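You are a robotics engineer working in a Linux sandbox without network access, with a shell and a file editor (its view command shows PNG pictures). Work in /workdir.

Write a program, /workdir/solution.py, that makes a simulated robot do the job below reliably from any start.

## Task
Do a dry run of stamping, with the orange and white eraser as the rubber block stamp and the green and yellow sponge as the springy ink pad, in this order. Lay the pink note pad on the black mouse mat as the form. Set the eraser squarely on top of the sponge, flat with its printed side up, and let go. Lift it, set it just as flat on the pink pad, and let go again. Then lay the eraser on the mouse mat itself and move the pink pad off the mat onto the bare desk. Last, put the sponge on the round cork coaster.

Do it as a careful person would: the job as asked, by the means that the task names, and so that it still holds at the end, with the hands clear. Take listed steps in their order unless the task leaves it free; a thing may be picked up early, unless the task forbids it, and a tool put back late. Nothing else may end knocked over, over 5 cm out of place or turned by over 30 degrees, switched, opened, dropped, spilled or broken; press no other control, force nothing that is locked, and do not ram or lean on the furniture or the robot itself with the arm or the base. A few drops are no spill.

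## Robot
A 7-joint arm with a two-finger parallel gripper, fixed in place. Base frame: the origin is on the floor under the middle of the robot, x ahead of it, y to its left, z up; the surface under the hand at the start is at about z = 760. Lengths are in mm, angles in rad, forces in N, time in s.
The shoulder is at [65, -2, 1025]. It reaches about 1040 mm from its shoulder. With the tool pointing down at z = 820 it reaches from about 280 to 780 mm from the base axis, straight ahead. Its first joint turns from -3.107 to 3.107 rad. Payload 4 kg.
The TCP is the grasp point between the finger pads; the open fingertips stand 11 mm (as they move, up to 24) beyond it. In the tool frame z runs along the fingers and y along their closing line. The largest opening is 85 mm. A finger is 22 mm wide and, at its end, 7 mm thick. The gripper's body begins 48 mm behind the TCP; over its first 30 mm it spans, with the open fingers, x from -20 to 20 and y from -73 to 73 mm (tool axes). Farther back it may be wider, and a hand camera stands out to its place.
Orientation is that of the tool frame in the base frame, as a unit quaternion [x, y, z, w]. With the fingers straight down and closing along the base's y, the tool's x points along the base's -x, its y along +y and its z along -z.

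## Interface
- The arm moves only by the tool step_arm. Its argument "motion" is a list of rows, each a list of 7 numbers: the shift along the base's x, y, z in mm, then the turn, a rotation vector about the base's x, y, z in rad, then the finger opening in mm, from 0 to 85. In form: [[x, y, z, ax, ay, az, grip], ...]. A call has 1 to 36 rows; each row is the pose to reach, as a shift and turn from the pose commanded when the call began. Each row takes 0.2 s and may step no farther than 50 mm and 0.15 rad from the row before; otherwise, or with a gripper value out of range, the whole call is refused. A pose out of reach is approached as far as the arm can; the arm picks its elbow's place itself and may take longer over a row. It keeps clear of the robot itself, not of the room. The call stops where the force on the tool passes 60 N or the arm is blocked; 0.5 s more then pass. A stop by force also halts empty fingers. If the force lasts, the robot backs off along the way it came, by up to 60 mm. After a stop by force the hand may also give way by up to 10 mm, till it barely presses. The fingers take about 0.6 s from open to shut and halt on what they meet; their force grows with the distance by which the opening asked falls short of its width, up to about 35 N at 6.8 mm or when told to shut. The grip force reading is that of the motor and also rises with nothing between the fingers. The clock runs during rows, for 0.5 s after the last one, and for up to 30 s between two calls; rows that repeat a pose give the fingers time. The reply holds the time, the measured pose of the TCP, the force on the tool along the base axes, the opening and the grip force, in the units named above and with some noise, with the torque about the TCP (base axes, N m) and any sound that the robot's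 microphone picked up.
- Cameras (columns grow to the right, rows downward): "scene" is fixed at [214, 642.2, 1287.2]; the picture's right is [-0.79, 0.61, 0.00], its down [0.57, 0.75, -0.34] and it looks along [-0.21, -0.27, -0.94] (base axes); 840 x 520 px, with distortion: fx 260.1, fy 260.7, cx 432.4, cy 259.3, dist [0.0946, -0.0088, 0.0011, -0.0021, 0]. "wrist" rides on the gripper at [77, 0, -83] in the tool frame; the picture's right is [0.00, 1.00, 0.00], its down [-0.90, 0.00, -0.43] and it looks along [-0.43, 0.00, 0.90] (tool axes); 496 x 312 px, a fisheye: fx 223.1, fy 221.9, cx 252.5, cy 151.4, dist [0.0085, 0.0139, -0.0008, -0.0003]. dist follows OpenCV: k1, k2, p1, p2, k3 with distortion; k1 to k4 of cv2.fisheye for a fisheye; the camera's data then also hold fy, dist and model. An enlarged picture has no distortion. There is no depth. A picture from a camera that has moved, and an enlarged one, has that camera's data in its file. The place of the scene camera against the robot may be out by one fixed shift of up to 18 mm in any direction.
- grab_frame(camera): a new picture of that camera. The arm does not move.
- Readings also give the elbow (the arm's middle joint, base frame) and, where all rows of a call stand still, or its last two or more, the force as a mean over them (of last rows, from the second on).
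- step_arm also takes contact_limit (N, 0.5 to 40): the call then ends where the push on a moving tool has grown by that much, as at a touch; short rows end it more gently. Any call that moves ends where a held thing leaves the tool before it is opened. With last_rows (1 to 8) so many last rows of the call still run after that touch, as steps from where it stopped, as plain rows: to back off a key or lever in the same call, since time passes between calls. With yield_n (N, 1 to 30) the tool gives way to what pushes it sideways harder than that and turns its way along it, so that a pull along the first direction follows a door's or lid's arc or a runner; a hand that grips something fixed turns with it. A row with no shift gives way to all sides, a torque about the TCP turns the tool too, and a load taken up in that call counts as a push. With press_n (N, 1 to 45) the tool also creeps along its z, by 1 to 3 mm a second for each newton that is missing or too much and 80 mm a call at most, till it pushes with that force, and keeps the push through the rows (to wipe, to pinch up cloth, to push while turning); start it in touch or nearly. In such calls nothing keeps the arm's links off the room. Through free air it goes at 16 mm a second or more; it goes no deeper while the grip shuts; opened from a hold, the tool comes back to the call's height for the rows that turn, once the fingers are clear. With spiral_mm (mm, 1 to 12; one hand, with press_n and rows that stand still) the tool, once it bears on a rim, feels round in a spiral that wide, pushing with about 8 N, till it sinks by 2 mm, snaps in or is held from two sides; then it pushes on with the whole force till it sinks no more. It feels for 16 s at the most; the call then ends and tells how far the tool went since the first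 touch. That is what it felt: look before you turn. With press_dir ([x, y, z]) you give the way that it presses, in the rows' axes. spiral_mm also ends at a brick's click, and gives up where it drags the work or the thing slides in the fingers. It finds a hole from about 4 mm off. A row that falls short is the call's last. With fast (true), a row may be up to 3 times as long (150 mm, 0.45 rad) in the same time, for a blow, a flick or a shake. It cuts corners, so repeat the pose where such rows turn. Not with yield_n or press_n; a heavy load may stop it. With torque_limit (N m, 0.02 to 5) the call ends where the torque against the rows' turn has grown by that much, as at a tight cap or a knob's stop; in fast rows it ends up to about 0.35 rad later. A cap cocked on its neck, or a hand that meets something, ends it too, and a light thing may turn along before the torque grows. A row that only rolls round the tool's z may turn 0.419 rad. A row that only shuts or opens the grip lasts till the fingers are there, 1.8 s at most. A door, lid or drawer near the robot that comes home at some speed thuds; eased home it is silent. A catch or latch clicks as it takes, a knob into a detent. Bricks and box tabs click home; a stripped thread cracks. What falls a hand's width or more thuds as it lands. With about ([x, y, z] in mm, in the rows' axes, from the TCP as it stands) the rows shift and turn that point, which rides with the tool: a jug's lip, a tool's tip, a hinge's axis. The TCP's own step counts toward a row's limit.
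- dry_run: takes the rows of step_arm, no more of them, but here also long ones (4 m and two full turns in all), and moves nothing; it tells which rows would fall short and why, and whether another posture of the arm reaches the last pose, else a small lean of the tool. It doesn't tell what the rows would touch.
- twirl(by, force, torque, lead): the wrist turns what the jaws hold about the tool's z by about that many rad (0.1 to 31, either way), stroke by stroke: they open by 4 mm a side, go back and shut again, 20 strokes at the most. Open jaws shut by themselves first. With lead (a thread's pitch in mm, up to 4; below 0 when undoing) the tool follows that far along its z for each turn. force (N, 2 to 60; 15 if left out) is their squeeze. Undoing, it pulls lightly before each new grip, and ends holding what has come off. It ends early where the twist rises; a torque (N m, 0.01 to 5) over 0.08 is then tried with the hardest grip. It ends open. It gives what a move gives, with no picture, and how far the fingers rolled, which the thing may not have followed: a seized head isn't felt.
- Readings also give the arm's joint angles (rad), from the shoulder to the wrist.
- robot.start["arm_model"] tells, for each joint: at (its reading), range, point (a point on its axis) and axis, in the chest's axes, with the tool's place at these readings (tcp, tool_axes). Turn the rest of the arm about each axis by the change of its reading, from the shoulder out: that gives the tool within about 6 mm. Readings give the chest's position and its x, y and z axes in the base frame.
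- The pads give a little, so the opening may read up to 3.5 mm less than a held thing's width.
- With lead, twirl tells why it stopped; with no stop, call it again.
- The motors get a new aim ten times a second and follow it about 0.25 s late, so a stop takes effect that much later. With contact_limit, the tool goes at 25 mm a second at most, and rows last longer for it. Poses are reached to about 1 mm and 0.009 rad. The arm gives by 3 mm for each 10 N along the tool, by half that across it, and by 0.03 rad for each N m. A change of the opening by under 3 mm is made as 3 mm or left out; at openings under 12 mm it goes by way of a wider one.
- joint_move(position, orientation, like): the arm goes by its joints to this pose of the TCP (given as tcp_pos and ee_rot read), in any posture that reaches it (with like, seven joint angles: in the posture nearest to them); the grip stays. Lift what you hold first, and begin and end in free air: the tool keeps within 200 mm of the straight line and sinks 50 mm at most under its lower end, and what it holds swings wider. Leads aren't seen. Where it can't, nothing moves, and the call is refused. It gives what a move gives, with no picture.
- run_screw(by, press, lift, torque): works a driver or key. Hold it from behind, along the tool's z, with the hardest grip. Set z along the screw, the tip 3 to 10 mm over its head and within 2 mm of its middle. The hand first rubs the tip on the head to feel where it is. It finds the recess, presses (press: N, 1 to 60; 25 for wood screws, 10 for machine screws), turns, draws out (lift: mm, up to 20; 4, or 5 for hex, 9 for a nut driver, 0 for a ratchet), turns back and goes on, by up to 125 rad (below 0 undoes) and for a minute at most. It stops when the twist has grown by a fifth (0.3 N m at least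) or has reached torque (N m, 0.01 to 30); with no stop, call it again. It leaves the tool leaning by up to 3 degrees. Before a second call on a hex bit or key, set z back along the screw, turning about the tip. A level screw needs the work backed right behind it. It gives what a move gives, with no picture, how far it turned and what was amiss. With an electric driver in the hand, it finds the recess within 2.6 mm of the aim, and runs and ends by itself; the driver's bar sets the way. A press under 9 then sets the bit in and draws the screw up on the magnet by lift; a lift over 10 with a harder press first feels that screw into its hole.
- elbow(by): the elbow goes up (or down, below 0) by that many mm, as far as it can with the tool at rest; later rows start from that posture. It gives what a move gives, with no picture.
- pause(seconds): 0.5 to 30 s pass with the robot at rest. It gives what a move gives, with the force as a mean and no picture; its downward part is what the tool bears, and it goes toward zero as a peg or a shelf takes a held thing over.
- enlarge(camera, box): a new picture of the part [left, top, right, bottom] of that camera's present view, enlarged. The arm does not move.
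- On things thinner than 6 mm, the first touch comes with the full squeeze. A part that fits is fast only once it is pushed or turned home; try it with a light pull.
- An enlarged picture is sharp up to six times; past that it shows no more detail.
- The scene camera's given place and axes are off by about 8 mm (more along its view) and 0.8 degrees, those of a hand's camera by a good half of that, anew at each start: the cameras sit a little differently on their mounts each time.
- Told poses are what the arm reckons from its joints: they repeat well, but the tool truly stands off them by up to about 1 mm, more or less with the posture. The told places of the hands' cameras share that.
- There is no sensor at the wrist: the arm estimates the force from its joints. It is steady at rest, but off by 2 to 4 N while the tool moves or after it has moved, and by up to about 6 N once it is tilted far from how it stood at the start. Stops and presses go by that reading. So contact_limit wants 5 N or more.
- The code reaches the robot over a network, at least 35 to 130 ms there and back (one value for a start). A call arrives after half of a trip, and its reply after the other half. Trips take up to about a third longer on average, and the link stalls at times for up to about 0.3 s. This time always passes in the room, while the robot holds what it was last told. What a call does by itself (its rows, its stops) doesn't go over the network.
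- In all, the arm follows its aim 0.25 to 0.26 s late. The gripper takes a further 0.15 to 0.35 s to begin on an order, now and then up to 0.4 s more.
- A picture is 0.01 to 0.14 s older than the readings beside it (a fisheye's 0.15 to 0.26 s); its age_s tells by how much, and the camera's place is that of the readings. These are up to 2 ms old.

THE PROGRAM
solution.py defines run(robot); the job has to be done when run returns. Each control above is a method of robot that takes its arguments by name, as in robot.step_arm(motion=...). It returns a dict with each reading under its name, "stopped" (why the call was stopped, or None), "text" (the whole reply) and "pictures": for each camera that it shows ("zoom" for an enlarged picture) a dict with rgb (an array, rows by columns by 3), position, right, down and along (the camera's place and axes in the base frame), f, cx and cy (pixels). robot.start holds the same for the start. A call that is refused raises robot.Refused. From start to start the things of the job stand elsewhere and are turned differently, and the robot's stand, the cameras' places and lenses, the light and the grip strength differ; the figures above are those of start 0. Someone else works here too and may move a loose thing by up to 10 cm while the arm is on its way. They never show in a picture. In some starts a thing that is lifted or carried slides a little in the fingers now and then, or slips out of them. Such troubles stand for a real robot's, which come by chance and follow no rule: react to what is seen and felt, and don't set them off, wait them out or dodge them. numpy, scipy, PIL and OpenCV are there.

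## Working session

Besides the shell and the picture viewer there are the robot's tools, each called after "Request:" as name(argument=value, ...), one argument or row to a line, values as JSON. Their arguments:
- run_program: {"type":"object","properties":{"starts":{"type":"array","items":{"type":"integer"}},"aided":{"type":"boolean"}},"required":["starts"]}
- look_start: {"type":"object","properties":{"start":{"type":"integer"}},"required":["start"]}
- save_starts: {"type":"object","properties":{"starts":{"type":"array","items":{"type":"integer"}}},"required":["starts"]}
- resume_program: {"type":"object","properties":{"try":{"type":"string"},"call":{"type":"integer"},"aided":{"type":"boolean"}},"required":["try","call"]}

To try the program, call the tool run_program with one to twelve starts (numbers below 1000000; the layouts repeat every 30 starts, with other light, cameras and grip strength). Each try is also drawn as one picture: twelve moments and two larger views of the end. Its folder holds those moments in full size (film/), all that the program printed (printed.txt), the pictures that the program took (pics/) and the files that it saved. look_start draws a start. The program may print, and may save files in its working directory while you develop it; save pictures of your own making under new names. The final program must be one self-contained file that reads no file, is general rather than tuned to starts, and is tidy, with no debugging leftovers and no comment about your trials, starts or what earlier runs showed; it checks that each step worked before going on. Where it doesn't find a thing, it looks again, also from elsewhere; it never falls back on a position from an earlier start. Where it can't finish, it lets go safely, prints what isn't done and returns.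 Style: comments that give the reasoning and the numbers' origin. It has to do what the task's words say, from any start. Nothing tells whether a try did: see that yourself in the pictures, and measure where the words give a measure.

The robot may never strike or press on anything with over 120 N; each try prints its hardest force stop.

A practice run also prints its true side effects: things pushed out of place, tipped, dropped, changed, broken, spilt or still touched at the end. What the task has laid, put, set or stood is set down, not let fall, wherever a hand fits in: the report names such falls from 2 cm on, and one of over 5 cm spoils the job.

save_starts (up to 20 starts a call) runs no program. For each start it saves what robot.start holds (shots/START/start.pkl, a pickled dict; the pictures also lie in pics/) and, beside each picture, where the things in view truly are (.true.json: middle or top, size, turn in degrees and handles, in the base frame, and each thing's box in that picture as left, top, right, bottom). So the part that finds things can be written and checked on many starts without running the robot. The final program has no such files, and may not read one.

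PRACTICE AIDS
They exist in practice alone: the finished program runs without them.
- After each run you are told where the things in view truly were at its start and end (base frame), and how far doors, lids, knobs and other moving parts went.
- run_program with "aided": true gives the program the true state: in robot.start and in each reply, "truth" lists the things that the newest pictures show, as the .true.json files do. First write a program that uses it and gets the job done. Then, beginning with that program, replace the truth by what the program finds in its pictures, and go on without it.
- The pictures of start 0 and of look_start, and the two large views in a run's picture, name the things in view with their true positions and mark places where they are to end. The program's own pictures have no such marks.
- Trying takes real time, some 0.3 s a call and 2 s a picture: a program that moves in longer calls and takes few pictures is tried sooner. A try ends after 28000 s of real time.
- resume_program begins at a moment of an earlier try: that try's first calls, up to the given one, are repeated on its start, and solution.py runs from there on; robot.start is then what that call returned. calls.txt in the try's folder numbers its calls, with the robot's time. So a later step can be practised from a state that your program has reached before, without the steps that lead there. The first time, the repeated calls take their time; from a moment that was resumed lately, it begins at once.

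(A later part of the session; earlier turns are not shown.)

View /workdir/dev/v.png

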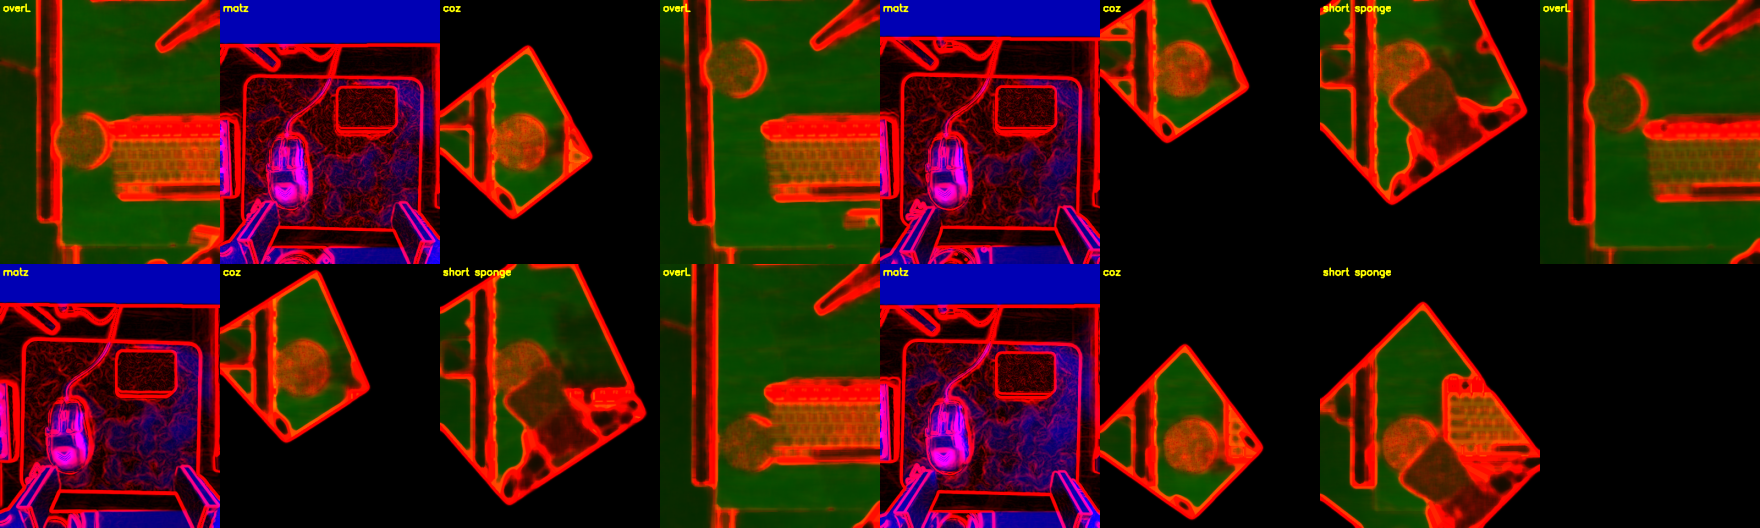

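View /workdir/dev/v2.png

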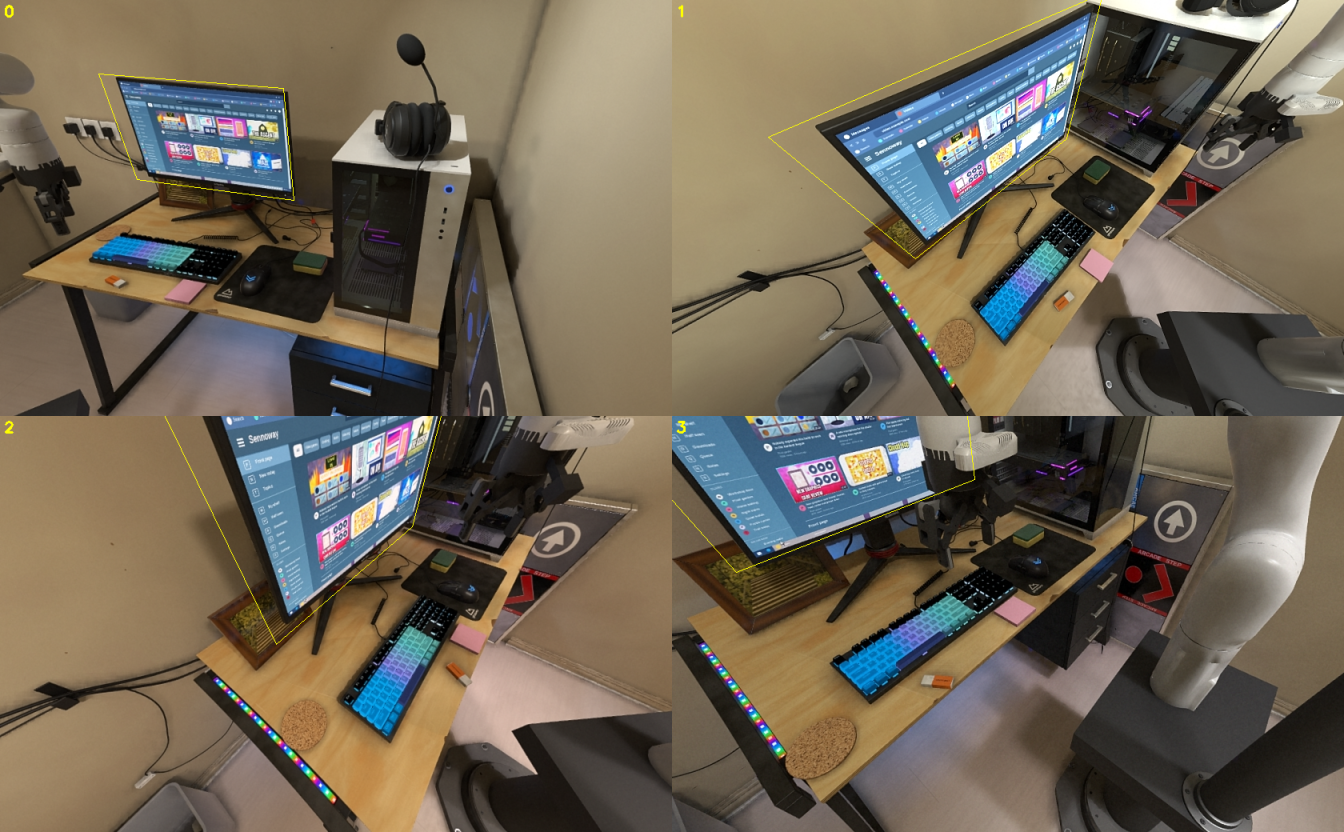

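```bash
cd /workdir; ls; ls dev runs; cat dev/vis.py
```

```text
dev
pics
runs
shots
solution.py
start0
dev:
aided1.py
armlib.py
col.py
m0.png
m1.png
m2.png
m3.png
m4.png
mont.py
mounts.pkl
summ.py
summ2.py
t1.py
t2.py
t3.py
v.png
v2.png
vis.py

runs:
003_start0
004_start10
005_start2
006_start1
006_start19
006_start20
006_start22
006_start5
006_start9
from collections import namedtuple
import cv2
import numpy as np
from scipy import ndimage
from scipy.optimize import least_squares
from scipy.spatial.transform import Rotation as Rot

UP = np.array([0.0, 0.0, 1.0])
def wrap(a, period=2*np.pi): return (a + period/2) % period - period/2
def spin(yaw): return Rot.from_rotvec(yaw * UP).as_matrix()

class Pose(namedtuple("Pose", "pos axes")):
    def apply(self, points): return self.pos + points @ self.axes.T
    def then(self, other): return Pose(self.apply(other.pos), self.axes @ other.axes)
    def inverse(self): return Pose(-self.pos @ self.axes, self.axes.T)
    @property
    def yaw(self): return np.arctan2(self.axes[1, 0], self.axes[0, 0])
    @property
    def tilt(self): return np.arccos(np.clip(self.axes[2, 2], -1, 1))

class View:
    def __init__(self, pic, mount=np.zeros(6)):
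        self.rgb = pic["rgb"].astype(np.float32)
        self.f, self.centre = pic["f"], np.array([pic["cx"], pic["cy"]])
        self.told = Pose(np.array(pic["position"]), np.column_stack([pic["right"], pic["down"], pic["along"]]))
        self.correct(mount)
        self.r, self.g, self.b = cv2.split(cv2.GaussianBlur(self.rgb, (0, 0), 1.0) + 2)
        self.red, self.blue = np.log(self.r / self.g), np.log(self.b / self.g)

    def correct(self, mount):
        self.pos, self.axes = self.told.then(Pose(mount[:3], Rot.from_rotvec(mount[3:]).as_matrix()))

    def project(self, points):
        d = (points - self.pos) @ self.axes
        return d[..., :2] / np.maximum(d[..., 2:], 1.0) * self.f + self.centre

    def onto(self, pixels, z):
        d = np.concatenate([(pixels - self.centre) / self.f, np.ones(pixels.shape[:-1] + (1,))], -1) @ self.axes.T
        return self.pos + d * ((z - self.pos[2]) / np.minimum(d[..., 2:], -1e-3))

    def sample(self, image, points):
        at = self.project(points).astype(np.float32)
        return cv2.remap(image.astype(np.float32), at[..., 0], at[..., 1], cv2.INTER_LINEAR, borderValue=(np.nan,)*3)

def pink(v):
    dr, db = v.r - v.g, v.b - v.g
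    return (dr + db > np.minimum(26, 0.28*v.g)) & (db > -0.25 * dr) & (db < 0.9 * dr) & (v.red < 0.65) & (v.g > 35)
def orange(v): return (v.red > 0.45) & (v.red < 1.1) & (v.blue < -0.45) & (v.g > 14)
def green(v): return (v.red < -0.13) & (v.blue < -0.13) & (v.red > -0.9)

class Thing:
    def __init__(self, name, size, colour, face=None, shift=0.0, corner=0.0):
        self.name, self.size, self.colour = name, np.array(size, float), colour
        self.face = np.array(face or size[:2], float)
        self.middle = np.array([shift, 0, size[2] / 2])
        pts, normals = [], []
        for axis in (0, 1):
            for sign in (-1, 1):
                n, t = sign * np.eye(3)[axis], np.eye(3)[1 - axis]
                half = self.face[1 - axis] / 2 - corner - 2
                for a in np.linspace(-half, half, 16):
                    pts.append(self.middle + n * self.face[axis] / 2 + a * t); normals.append(n)
        self.rim, self.normals = np.array(pts), np.array(normals)

PAD = Thing("pad", (76, 76, 10), pink)
ERASER = Thing("eraser", (62, 22, 12), orange, face=(38, 22.4), shift=-11)
SPONGE = Thing("sponge", (96, 66, 32), green, corner=7)

def find_edges(view, thing, pose, reach):
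    pixel = np.linalg.norm(pose.pos - view.pos) / view.f
    s = np.arange(-reach - 4*pixel, reach + 4*pixel, pixel / 3)
    lines = pose.apply(thing.rim[:, None] + s[:, None] * thing.normals[:, None])
    slope = np.linalg.norm(ndimage.gaussian_filter1d(view.sample(view.rgb, lines), 2.5, axis=1, order=1, mode="nearest"), axis=2)
    inside = np.roll(view.sample(thing.colour(view), lines), 9, axis=1) > 0.5
    peak = inside & (slope >= np.roll(slope, 1, 1)) & (slope > np.roll(slope, -1, 1)) & (np.abs(s) < reach + pixel) & (slope > 0.6)
    strength = np.where(peak, slope, 0)
    k = (strength > 0.5 * strength.max(1, keepdims=True)).argmax(1)
    return view.project(lines[np.arange(len(k)), k]), peak.any(1)

def misfit(view, thing, pose, pixels):
    """mm outside of rim"""
    origin = (view.pos - pose.pos) @ pose.axes
    rays = np.column_stack([(pixels - view.centre) / view.f, np.ones(len(pixels))]) @ view.axes.T @ pose.axes
    hits = origin + rays * ((thing.middle[2] - origin[2]) / rays[:, 2:])
    return ((hits - thing.rim) * thing.normals).sum(1)

def track(view, thing, guess, z_sd=3.0, tilt_sd=0.005):
    sd = np.array([20, 20, z_sd, tilt_sd, tilt_sd, 0.3])
    posed = lambda x: Pose(guess.pos + x[:3] * sd[:3], Rot.from_rotvec(x[3:] * sd[3:]).as_matrix() @ guess.axes)
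    x = np.zeros(6)
    for reach in (1.5 + 0.06 * thing.face[1], 0.8 + 0.03 * thing.face[1], 1.2):
        pixels, seen = find_edges(view, thing, posed(x), reach)
        def residuals(x):
            m = misfit(view, thing, posed(x), pixels)[seen]
            return np.r_[m / np.sqrt(1 + np.abs(m) / (0.25 * reach)) , 0.4 * x]
        x = least_squares(residuals, x, method="lm").x
    pose = posed(x)
    good = seen & (np.abs(misfit(view, thing, pose, pixels)) < 0.4 + np.linalg.norm(pose.pos - view.pos) / view.f)
    return pose, good, pixels

def blobs(view, thing, z):
    mask = cv2.morphologyEx(thing.colour(view).astype(np.uint8), cv2.MORPH_OPEN, np.ones((3, 3)))
    for c in cv2.findContours(mask, cv2.RETR_EXTERNAL, cv2.CHAIN_APPROX_SIMPLE)[0]:
        if cv2.contourArea(c) < 25: continue
        (x, y), (a, b), deg = cv2.minAreaRect(view.onto(c[:, 0].astype(float), z)[:, :2].astype(np.float32))
        yield np.array([x, y, z]), np.array([max(a, b), min(a, b)]), np.radians(deg + (90 if b > a else 0))

def detect(view, thing, floor, z_sd=3.0):
    best = None
    for top, sides, yaw in blobs(view, thing, floor + thing.size[2]):
        if (np.abs(np.log(np.maximum(sides,1) / thing.face)) > 0.45).any(): continue
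        if thing.middle[0]:
            ends = Pose(top, spin(yaw)).apply(np.array([[[s*x, y, 0] for x in np.linspace(23,36,5) for y in (-5,0,5)] for s in (1,-1)],float))
            w = np.nan_to_num(view.sample(np.minimum(view.b, view.g) * (np.abs(view.red-0.05)<0.17)*(view.blue>-0.3), ends)).mean(1)
            if w[1] > w[0]: yaw += np.pi
        pose, good, _ = track(view, thing, Pose(top - spin(yaw) @ thing.middle, spin(yaw)), z_sd)
        if best is None or good.mean() > best[1]: best = pose, good.mean()
    return best
```

```bash
cd /workdir; cat dev/armlib.py; cat dev/aided1.py; cat dev/t1.py; cat dev/t3.py; cat dev/mont.py; cat dev/summ2.py
```

```text
import numpy as np, pickle, time
from scipy.spatial.transform import Rotation as Rot
def wrap(a): return (a+np.pi)%(2*np.pi)-np.pi
def tool_axes(yaw, lean):
    c,s=np.cos(yaw),np.sin(yaw)
    x=np.array([c*np.cos(lean),s*np.cos(lean),np.sin(lean)]); z=np.array([c*np.sin(lean),s*np.sin(lean),-np.cos(lean)])
    return np.column_stack([x,np.cross(z,x),z])
SH=np.array([60.,0,1025])
def azim(p): return np.arctan2(p[1]-SH[1],p[0]-SH[0])
class Arm:
    def __init__(s,robot):
        s.robot=robot; s.grip=85.; s.take(robot.start); s.log=[]
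    def take(s,r):
        s.r=r; s.pos=np.array(r['tcp_pos']); s.R=Rot.from_quat(r['ee_rot']).as_matrix()
        y=np.arctan2(s.R[0,1],-s.R[1,1]); a=azim(s.pos)+r['joint angles'][6]
        s.yaw=a+wrap(y-a); s.lean=np.arctan2(s.R[2,0],-s.R[2,2])
    def go(s,pos,yaw=None,lean=None,grip=None,step=40,**kw):
        pos=np.array(pos,float)
        yaw=s.yaw if yaw is None else azim(pos)+wrap(yaw-azim(pos))
        lean=s.lean if lean is None else lean
        if grip is not None: s.grip=grip
        n=int(max(1,np.ceil(np.linalg.norm(pos-s.pos)/step),np.ceil(np.hypot(yaw-s.yaw,lean-s.lean)/0.13)))
        rows=[]
        for t in np.arange(1,n+1)/n:
            R=tool_axes(s.yaw+t*(yaw-s.yaw),s.lean+t*(lean-s.lean))
            rows.append([*(t*(pos-s.pos)),*Rot.from_matrix(R@s.R.T).as_rotvec(),s.grip])
        r=s.robot.step_arm(motion=[[float(v) for v in q] for q in rows[:36]],**kw); s.take(r)
        if r['stopped']: print('stopped:',r['stopped'])
        return r
    def fingers(s,w):
        s.grip=w; r=s.robot.step_arm(motion=[[0,0,0,0,0,0,w]]); s.take(r); return r
    def pic(s,name,box=None,cam='wrist'):
        r=s.robot.grab_frame(camera=cam) if box is None else s.robot.enlarge(camera=cam,box=box)
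        s.log.append(dict(name=name,pic=list(r['pictures'].values())[0],truth=r.get('truth'),read={k:v for k,v in s.r.items() if k not in('pictures','truth')}))
        return r
    def view(s,p,h,yaw,lean=0.445):
        R=tool_axes(yaw,lean); al=R@np.array([-.43,0,.9]); c=np.array(p)-al*h
        return s.go(c-R@np.array([77,0,-83.]),yaw,lean)
import numpy as np, pickle, time
from scipy.spatial.transform import Rotation as Rot
def wrap(a): return (a+np.pi)%(2*np.pi)-np.pi
def tool_axes(yaw, lean):
    c,s=np.cos(yaw),np.sin(yaw)
    x=np.array([c*np.cos(lean),s*np.cos(lean),np.sin(lean)]); z=np.array([c*np.sin(lean),s*np.sin(lean),-np.cos(lean)])
    return np.column_stack([x,np.cross(z,x),z])
SH=np.array([60.,0,1025])
def azim(p): return np.arctan2(p[1]-SH[1],p[0]-SH[0])
class Arm:
    def __init__(s,robot):
        s.robot=robot; s.grip=85.; s.take(robot.start); s.log=[]
    def take(s,r):
        s.r=r; s.pos=np.array(r['tcp_pos']); s.R=Rot.from_quat(r['ee_rot']).as_matrix()
        y=np.arctan2(s.R[0,1],-s.R[1,1]); a=azim(s.pos)+r['joint angles'][6]
        s.yaw=a+wrap(y-a); s.lean=np.arctan2(s.R[2,0],-s.R[2,2])
    def go(s,pos,yaw=None,lean=None,grip=None,step=40,**kw):
        pos=np.array(pos,float)
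        yaw=s.yaw if yaw is None else azim(pos)+wrap(yaw-azim(pos))
        lean=s.lean if lean is None else lean
        if grip is not None: s.grip=grip
        n=int(max(1,np.ceil(np.linalg.norm(pos-s.pos)/step),np.ceil(np.hypot(yaw-s.yaw,lean-s.lean)/0.13)))
        rows=[]
        for t in np.arange(1,n+1)/n:
            R=tool_axes(s.yaw+t*(yaw-s.yaw),s.lean+t*(lean-s.lean))
            rows.append([*(t*(pos-s.pos)),*Rot.from_matrix(R@s.R.T).as_rotvec(),s.grip])
        r=s.robot.step_arm(motion=[[float(v) for v in q] for q in rows[:36]],**kw); s.take(r)
        if r['stopped'] and 'as was asked' not in r['stopped']: print('stopped:',r['stopped'],r['text'][-200:])
        return r
    def fingers(s,w):
        s.grip=w; r=s.robot.step_arm(motion=[[0,0,0,0,0,0,w]]); s.take(r); return r
    def pic(s,name,box=None,cam='wrist'):
        r=s.robot.grab_frame(camera=cam) if box is None else s.robot.enlarge(camera=cam,box=box)
        s.log.append(dict(name=name,pic=list(r['pictures'].values())[0],truth=r.get('truth'),read={k:v for k,v in s.r.items() if k not in('pictures','truth')}))
        return r
    def view(s,p,h,yaw,lean=0.445):
        R=tool_axes(yaw,lean); al=R@np.array([-.43,0,.9]); c=np.array(p)-al*h
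        return s.go(c-R@np.array([77,0,-83.]),yaw,lean)
def tip(w): return 24-57.15*(1-np.sqrt(1-((w/2-5.5)/57.15)**2))
def low(w,l): return tip(w)*np.cos(l)+11*np.sin(l)
_f=open('out.txt','w')
import builtins
def print(*a): builtins.print(*a,file=_f,flush=True)
def run(robot):
    A=Arm(robot)
    try: job(robot,A)
    finally: pickle.dump(A.log,open('log.pkl','wb'))
def job(robot,A):
    T={t['name']:t for t in robot.start['truth']}
    d=T['plywood desk']; a=np.radians(d['yaw']); U=np.array([np.cos(a),np.sin(a),0]); V=np.array([-np.sin(a),np.cos(a),0]); O=np.array(d['top'])
    D=lambda u,v,z=0: O+u*U+v*V+[0,0,z]
    Z=np.array([0,0,1.])
    uv=lambda p: np.round([(p-O)@U,(p-O)@V,p[2]],0)
    P=lambda n: np.array(T[n]['centre'])
    def Y(n):
        if n!='sponge': return np.radians(T[n]['yaw'])
        c=np.array(T[n]['corners']); e=c[0]-c[1]; return np.arctan2(e[1],e[0])
    N=['sticky notes','eraser','sponge','coaster','computer mouse','mouse mat']
    def pic(name,box=None,cam='wrist',held=None):
        r=A.pic(name,box,cam)
        for t in r['truth']:
            n=t['name']
            if n in N and n in T and n!=held and np.linalg.norm(P(n)-t['centre'])>4: print('  moved',n,uv(P(n)),'->',uv(np.array(t['centre'])),t.get('yaw'),t.get('tilt'),'seen at',name)
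            T[n]=t
            if n==held: print('  ',name,'in hand',np.round(A.R.T@(P(n)-A.pos),1),'yaw',t.get('yaw'),'tilt',t.get('tilt'),'w',A.r['grip_width'],A.r['grip_force'])
    A.go(D(-100,-300,240))
    A.view(D(-100,-170),330,a+np.pi/2); pic('over'); pic('overL',[20,30,240,250]); pic('overR',[260,30,480,250])
    A.view(D(150,-170),290,a+np.pi/2); pic('matz',[120,10,380,270])
    for k,(h,y,l) in enumerate([(280,0,.445),(200,np.pi,.445),(200,np.pi/2,.445),(200,np.pi/2,0)]):
        A.view(P('sticky notes'),h,a+y,l); pic('cal%d'%k,[172,71,332,231])
    def hover(n,yawf,lean,w,h):
        for i in range(3):
            p=P(n); A.go(p+Z*h,yawf(),lean,grip=w); pic('hover '+n,[150,60,355,265])
            if np.linalg.norm(P(n)-p)<4: break
    def pick(n,yawf,lean,wo,wc,H,squeeze,margin=1.5):
        hover(n,yawf,lean,wo,110)
        p=P(n); foot=p[2]-H/2 if n!='sponge' else 763
        g=p.copy(); g[2]=foot+margin+low(wc,lean)
        # the finger ends straddle the middle
        g[:2]-=(tool_axes(yawf(),lean)[:2,2])*(tip(wc)-6)
        A.go(g+Z*22,yawf(),lean); A.go(g,step=4,contact_limit=7)
        r=A.fingers(squeeze); print('grip',n,r['grip_width'],r['grip_force'],r['ft_force'])
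        A.go(g+Z*25,step=12); pic('held '+n,[130,90,375,312],held=n)
        return g-np.array([p[0],p[1],foot])
    def place(n,off,yaw0,target,yaw,via,z,wo):
        off=Rot.from_euler('z',yaw-yaw0).apply(off)
        A.go([*A.pos[:2],z+off[2]],step=20)
        for p,y in via: A.go([*(p+off)[:2],z+off[2]],y,step=25)
        t=target(); b=np.array([np.cos(yaw),np.sin(yaw),0])*(75 if n!='sponge' else 110)
        A.go([*(t+off-b)[:2],max(z,t[2]+30)+off[2]+10],yaw,step=25); pic('short '+n,[120,0,385,265],held=n)
        for i in range(3):
            t=target(); A.go([*(t+off)[:2],max(z,t[2]+30)+off[2]],yaw,step=25); pic('over '+n,[100,10,405,312],held=n)
            if np.linalg.norm(target()-t)<4: break
        if A.r['grip_width']<A.grip+1.0 and n!='sponge':
            print('LOST',n); pic('lost'); pic('losts',cam='scene'); return False
        A.go(t+off+Z*8,step=15); r=A.go(t+off-Z*2,step=2,contact_limit=6); print('set',n,'dz',round(A.pos[2]-(t+off)[2],1),r['ft_force'])
        A.fingers(wo); A.go(A.pos+Z*90,step=25); pic('after '+n,[150,60,355,265]); print('  lies',uv(P(n)),T[n].get('yaw'),T[n].get('tilt'),'err',np.round(P(n)[:2]-t[:2],1))
        return True
    def near(y,ref,k): return ref+(y-ref+np.pi/k)%(2*np.pi/k)-np.pi/k
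    pad='sticky notes'; py=lambda: near(Y(pad),a+np.pi/2,4)
    off=pick(pad,py,0,85,76,10,69)
    if not place(pad,off,A.yaw,lambda:D(185,-215,3),a+np.pi/2,[(D(150,-255),None)],816,85): return
    A.go(D(100,-255,130))
    er='eraser'; ey=lambda ref: (lambda: near(Y(er),ref,2))
    off=pick(er,ey(a+np.pi/2-0.3),.445,40,22,12,15)
    top=lambda n: np.array([*P(n)[:2],T[n]['top_z'] if n=='sponge' else T[n]['foot_top_z'][1]])
    if not place(er,off,A.yaw,lambda:top('sponge'),near(Y('sponge'),a,2),[(D(-50,-255),a+1),(D(170,-255),a)],816,44): return
    off=pick(er,ey(a),.445,40,22,12,15)
    if not place(er,off,A.yaw,lambda:top(pad),near(Y(pad),a,4),[],816,44): return
    off=pick(er,ey(a),.445,40,22,12,15)
    if not place(er,off,A.yaw,lambda:D(200,-138,3),a,[],795,40): return
    off=pick(pad,py,0,85,76,10,69)
    if not place(pad,off,A.yaw,lambda:D(-110,-256),a+np.pi/2,[(D(150,-255),None)],816,85): return
    A.go(D(-300,-200,150))
    c=P('coaster'); A.view(c,230,azim(c),0.8); pic('coz',[160,60,340,240])
    A.go(D(-300,-200,150),a+np.pi/2); A.go(D(100,-170,150),a+1)
    off=pick('sponge',lambda:near(Y('sponge'),a,2),.61,82,60,32,44,margin=5)
    c=P('coaster')
    place('sponge',off,A.yaw,lambda:top('coaster'),azim(c),[(D(100,-70),a+1.2),(D(-300,-70),a+1.8)],816,82)
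    A.go(A.pos+Z*30-100*np.array([np.cos(A.yaw),np.sin(A.yaw),0])); pic('end')
import sys,glob,pickle,time; sys.path.insert(0,'dev')
from vis import *
FS=float(sys.argv[1]); M={}; E={}
def tpose(t):
    if 'corners' in t:
        c=np.array(t['corners']); a=c[0]-c[1]; a=a if np.hypot(*a[:2])>75 else c[1]-c[2]; return Pose(np.array(t['centre']),spin(np.arctan2(a[1],a[0])))
    return Pose(np.array(t['centre']),spin(np.radians(t['yaw'])))
for d in sorted(glob.glob('runs/00[5-6]*')):
    L=pickle.load(open(d+'/log.pkl','rb'))
    C=[l for l in L if l['name'].startswith('cal')]
    T=tpose({t['name']:t for t in C[0]['truth']}['sticky notes'])
    V=[View(l['pic']) for l in C]; O=[]
    for v in V:
        p,g=detect(v,PAD,760,8); p=Pose(p.pos,spin(T.yaw+wrap(p.yaw-T.yaw,np.pi/2))); O.append(track(v,PAD,p,8,0.02))
    for zsd in (10,0.1):
      def res(x):
        out=[]
        for v,(p,g,px) in zip(V,O):
            v.correct(x[:6]*[1,1,1,.002,.002,.002]); v.f=v.__dict__.setdefault('f0',v.f)*(1+x[10]*FS); out.append(misfit(v,PAD,Pose(x[6:9],spin(x[9]/100)),px)[g]/2)
        return np.concatenate(out+[x[:6]/5,[(x[8]-765)/zsd,x[10]]])
      r=least_squares(res,np.r_[np.zeros(6),O[0][0].pos,T.yaw*100,0])
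      m=r.x[:6]*[1,1,1,.002,.002,.002]; M[d]=m
      if zsd<1: print(d[5:],np.round(m[:3],1),np.round(np.degrees(m[3:]),2),'pad err',np.round(r.x[6:9]-T.pos,1),round(np.degrees(r.x[9]/100-T.yaw),1),[round(o[1].mean(),2).item() for o in O],round(2*np.std(r.fun),2),'f',round(r.x[10]*FS*100,2))
    for l in L:
        v=View(l['pic'],m); v.f*=1+r.x[10]*FS; TT={t['name']:t for t in l['truth']}
        w=l['name'].split(' ',1)
        if len(w)<2: continue
        th={'sticky notes':PAD,'eraser':ERASER,'sponge':SPONGE}[w[1]]
        if w[1] not in TT: continue
        t=tpose(TT[w[1]])
        if np.linalg.norm(t.pos-l['read']['tcp_pos'])>(150 if w[0] in('hover','after') else 40): continue
        b=detect(v,th,t.pos[2]-th.size[2]/2+2,10)
        if b is None: print('   none',l['name']); continue
        if th is ERASER and abs(b[0].pos[2]-t.pos[2])>2.2: print('   ',l['name'],np.round(b[0].pos-t.pos,1),b[1],TT[w[1]]['tilt'])
        E.setdefault((w[1],w[0] in('hover','after')),[]).append([*((b[0].pos-t.pos)@t.axes),np.degrees(wrap(b[0].yaw-t.yaw,{PAD:np.pi/2,ERASER:2*np.pi,SPONGE:np.pi}[th])),b[1]])
np.set_printoptions(precision=2,suppress=True)
for k,e in E.items(): e=np.array(e); print(k,len(e),'mean',e.mean(0),'sd',e.std(0),'max',np.abs(e).max(0)[:4],'minsup',e[:,4].min().round(2))
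pickle.dump(M,open('dev/mounts.pkl','wb'))
import sys,glob,pickle; sys.path.insert(0,'dev')
from vis import *; from mont import mont
M=pickle.load(open('dev/mounts.pkl','rb'))
ims=[];n=[]
def rough(v,s):
    lg=np.log(v.rgb[...,1]+8); hf=np.abs(cv2.GaussianBlur(lg,(0,0),s)-cv2.GaussianBlur(lg,(0,0),s*2.5)); return hf
for d in ['runs/005_start2','runs/006_start20','runs/006_start5','runs/006_start9']:
    L=pickle.load(open(d+'/log.pkl','rb')); T={}
    for l in L[:3]: T.update({t['name']:t for t in l['truth']})
    a=np.radians(T['plywood desk']['yaw']); F=Pose(np.array(T['plywood desk']['top']),spin(a))
    for name,(u0,u1,v0,v1) in [('overL',(-700,-300,-330,150)),('matz',(-60,340,-330,150)),('coz',(-700,-300,-330,150)),('short sponge',(-700,-300,-330,150))]:
        ls=[l for l in L if l['name']==name]
        if not ls: continue
        v=View(ls[0]['pic'],M[d]); g=np.stack(np.meshgrid(np.arange(u0,u1,1.),np.arange(v1,v0,-1.),[3.]),-1)[:,:,0]
        o=np.nan_to_num(v.sample(v.rgb,F.apply(g)))
        lg=np.log(o[...,1]+8); hf=np.abs(cv2.GaussianBlur(lg,(0,0),.8)-cv2.GaussianBlur(lg,(0,0),2.5))
        med=cv2.medianBlur(np.clip(hf*4000,0,255).astype(np.uint8),15)
        if name=='matz':
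            s=cv2.GaussianBlur(o,(0,0),2)+2; bl=np.log(s[...,2]/s[...,1]); gr=np.hypot(*np.gradient(cv2.GaussianBlur(lg,(0,0),1.2)))
            ims.append(np.clip(np.dstack([gr*4000,bl*0,(bl+0.3)*600]),0,255).astype(np.uint8)); print(d,'mat blue',np.percentile(bl[280:390,190:340],[1,50,99]).round(2),'grad',np.percentile(gr[280:390,190:340],[50,99,99.9]).round(3),'mouse',np.percentile(bl[260:370,105:145],[10,50,90]).round(2))
        else:
            c=F.inverse().apply(np.array(T['coaster']['centre'])); i,j=int(v1-c[1]),int(c[0]-u0)
            print(d,name,'cork',np.percentile(med[i-25:i+25,j-25:j+25],[5,50,95])/4000,'wood',np.percentile(med[415:435,170:260],[50,95])/4000)
            ims.append(np.dstack([med,o[...,1].astype(np.uint8)//2,med*0]))
        n.append(name)
mont(ims,n,8,'dev/v.png',0.55)
# monitor corners by triangulating hand-picked nothing: project desk-frame box in scene pictures
from summ2 import load
ims=[]
for s in (10,11,5,22):
    st,T=load(s); p=st['pictures']['scene']; a=np.radians(T['plywood desk']['yaw']); F=Pose(np.array(T['plywood desk']['top']),spin(a))
    R=np.array([p['right'],p['down'],p['along']]); K=np.array([[p['f'],0,p['cx']],[0,p['fy'],p['cy']],[0,0,1]])
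    P=F.apply(np.array([[-500,65,175],[105,65,175],[105,65,530],[-500,65,530.]]))
    q=cv2.projectPoints((P-p['position'])@R.T,np.zeros(3),np.zeros(3),K,np.array(p['dist']))[0][:,0]
    im=p['rgb'].copy(); cv2.polylines(im,[q.round().astype(np.int32)],True,(255,255,0),1); ims.append(im)
mont(ims,range(4),2,'dev/v2.png',0.8)
import pickle,sys,cv2,numpy as np
def mont(ims,names,cols,out,size=None):
    H=max(i.shape[0] for i in ims); W=max(i.shape[1] for i in ims)
    t=[]
    for im,n in zip(ims,names):
        c=np.zeros((H,W,3),np.uint8); c[:im.shape[0],:im.shape[1]]=im; cv2.putText(c,str(n),(5,20),0,.6,(255,255,0),2); t.append(c)
    while len(t)%cols: t.append(t[0]*0)
    m=np.vstack([np.hstack(t[i:i+cols]) for i in range(0,len(t),cols)])
    if size: m=cv2.resize(m,None,fx=size,fy=size,interpolation=cv2.INTER_AREA)
    cv2.imwrite(out,m[...,::-1])
if __name__=='__main__':
    L=pickle.load(open(sys.argv[1]+'/log.pkl','rb')); idx=eval(sys.argv[2]); 
    mont([L[i]['pic']['rgb'] for i in idx],[f"{i} {L[i]['name']}" for i in idx],int(sys.argv[3]),'dev/v.png')
import pickle, json, numpy as np, sys, cv2
def load(s):
    st=pickle.load(open(f'shots/{s}/start.pkl','rb'))
    T={}
    for c in ('scene','wrist'):
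        for t in json.load(open(f'shots/{s}/pics/000_{c}.true.json'))['things']:
            T.setdefault(t['name'],t).setdefault('in',[]).append(c[0])
    return st,T
if __name__=='__main__':
  ims=[]
  for s in range(30):
    st,T=load(s)
    d=T['plywood desk']; a=np.radians(d['yaw']); R=np.array([[np.cos(a),np.sin(a)],[-np.sin(a),np.cos(a)]]); o=np.array(d['top'][:2])
    def L(n):
        if n not in T: return '   none'
        p=R@(np.array(T[n]['centre'][:2])-o); return '%5.0f %5.0f y%4.0f r%4.0f'%(p[0],p[1],(T[n].get('yaw',d['yaw'])-d['yaw']+90)%180-90, np.hypot(*T[n]['centre'][:2]))
    print(s,d['yaw'],'base',(R@-o).round(),'| pad',L('sticky notes'),'| er',L('eraser'),'| co',L('coaster'),'| sp',L('sponge'),'| mat',L('mouse mat'))
    im=st['pictures']['scene']['rgb'].copy(); cv2.putText(im,str(s),(10,30),0,1,(255,255,0),2); ims.append(im)
  for k in range(5):
    m=np.vstack([np.hstack(ims[6*k+2*r:6*k+2*r+2]) for r in range(3)])
    cv2.imwrite(f'dev/m{k}.png',m[...,::-1])
  st,T=load(2)
  for s in range(30):
    st,T=load(s); d=T['plywood desk']; a=np.radians(d['yaw']); R=np.array([[np.cos(a),np.sin(a)],[-np.sin(a),np.cos(a)]]); o=np.array(d['top'][:2])
    for n,t in T.items():
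        if 'centre' in t and n not in globals().setdefault('seen',set()) and ' key' not in n:
            seen.add(n); print(s,n,(R@(np.array(t['centre'][:2])-o)).round(),t['centre'][2],t.get('size'))
```

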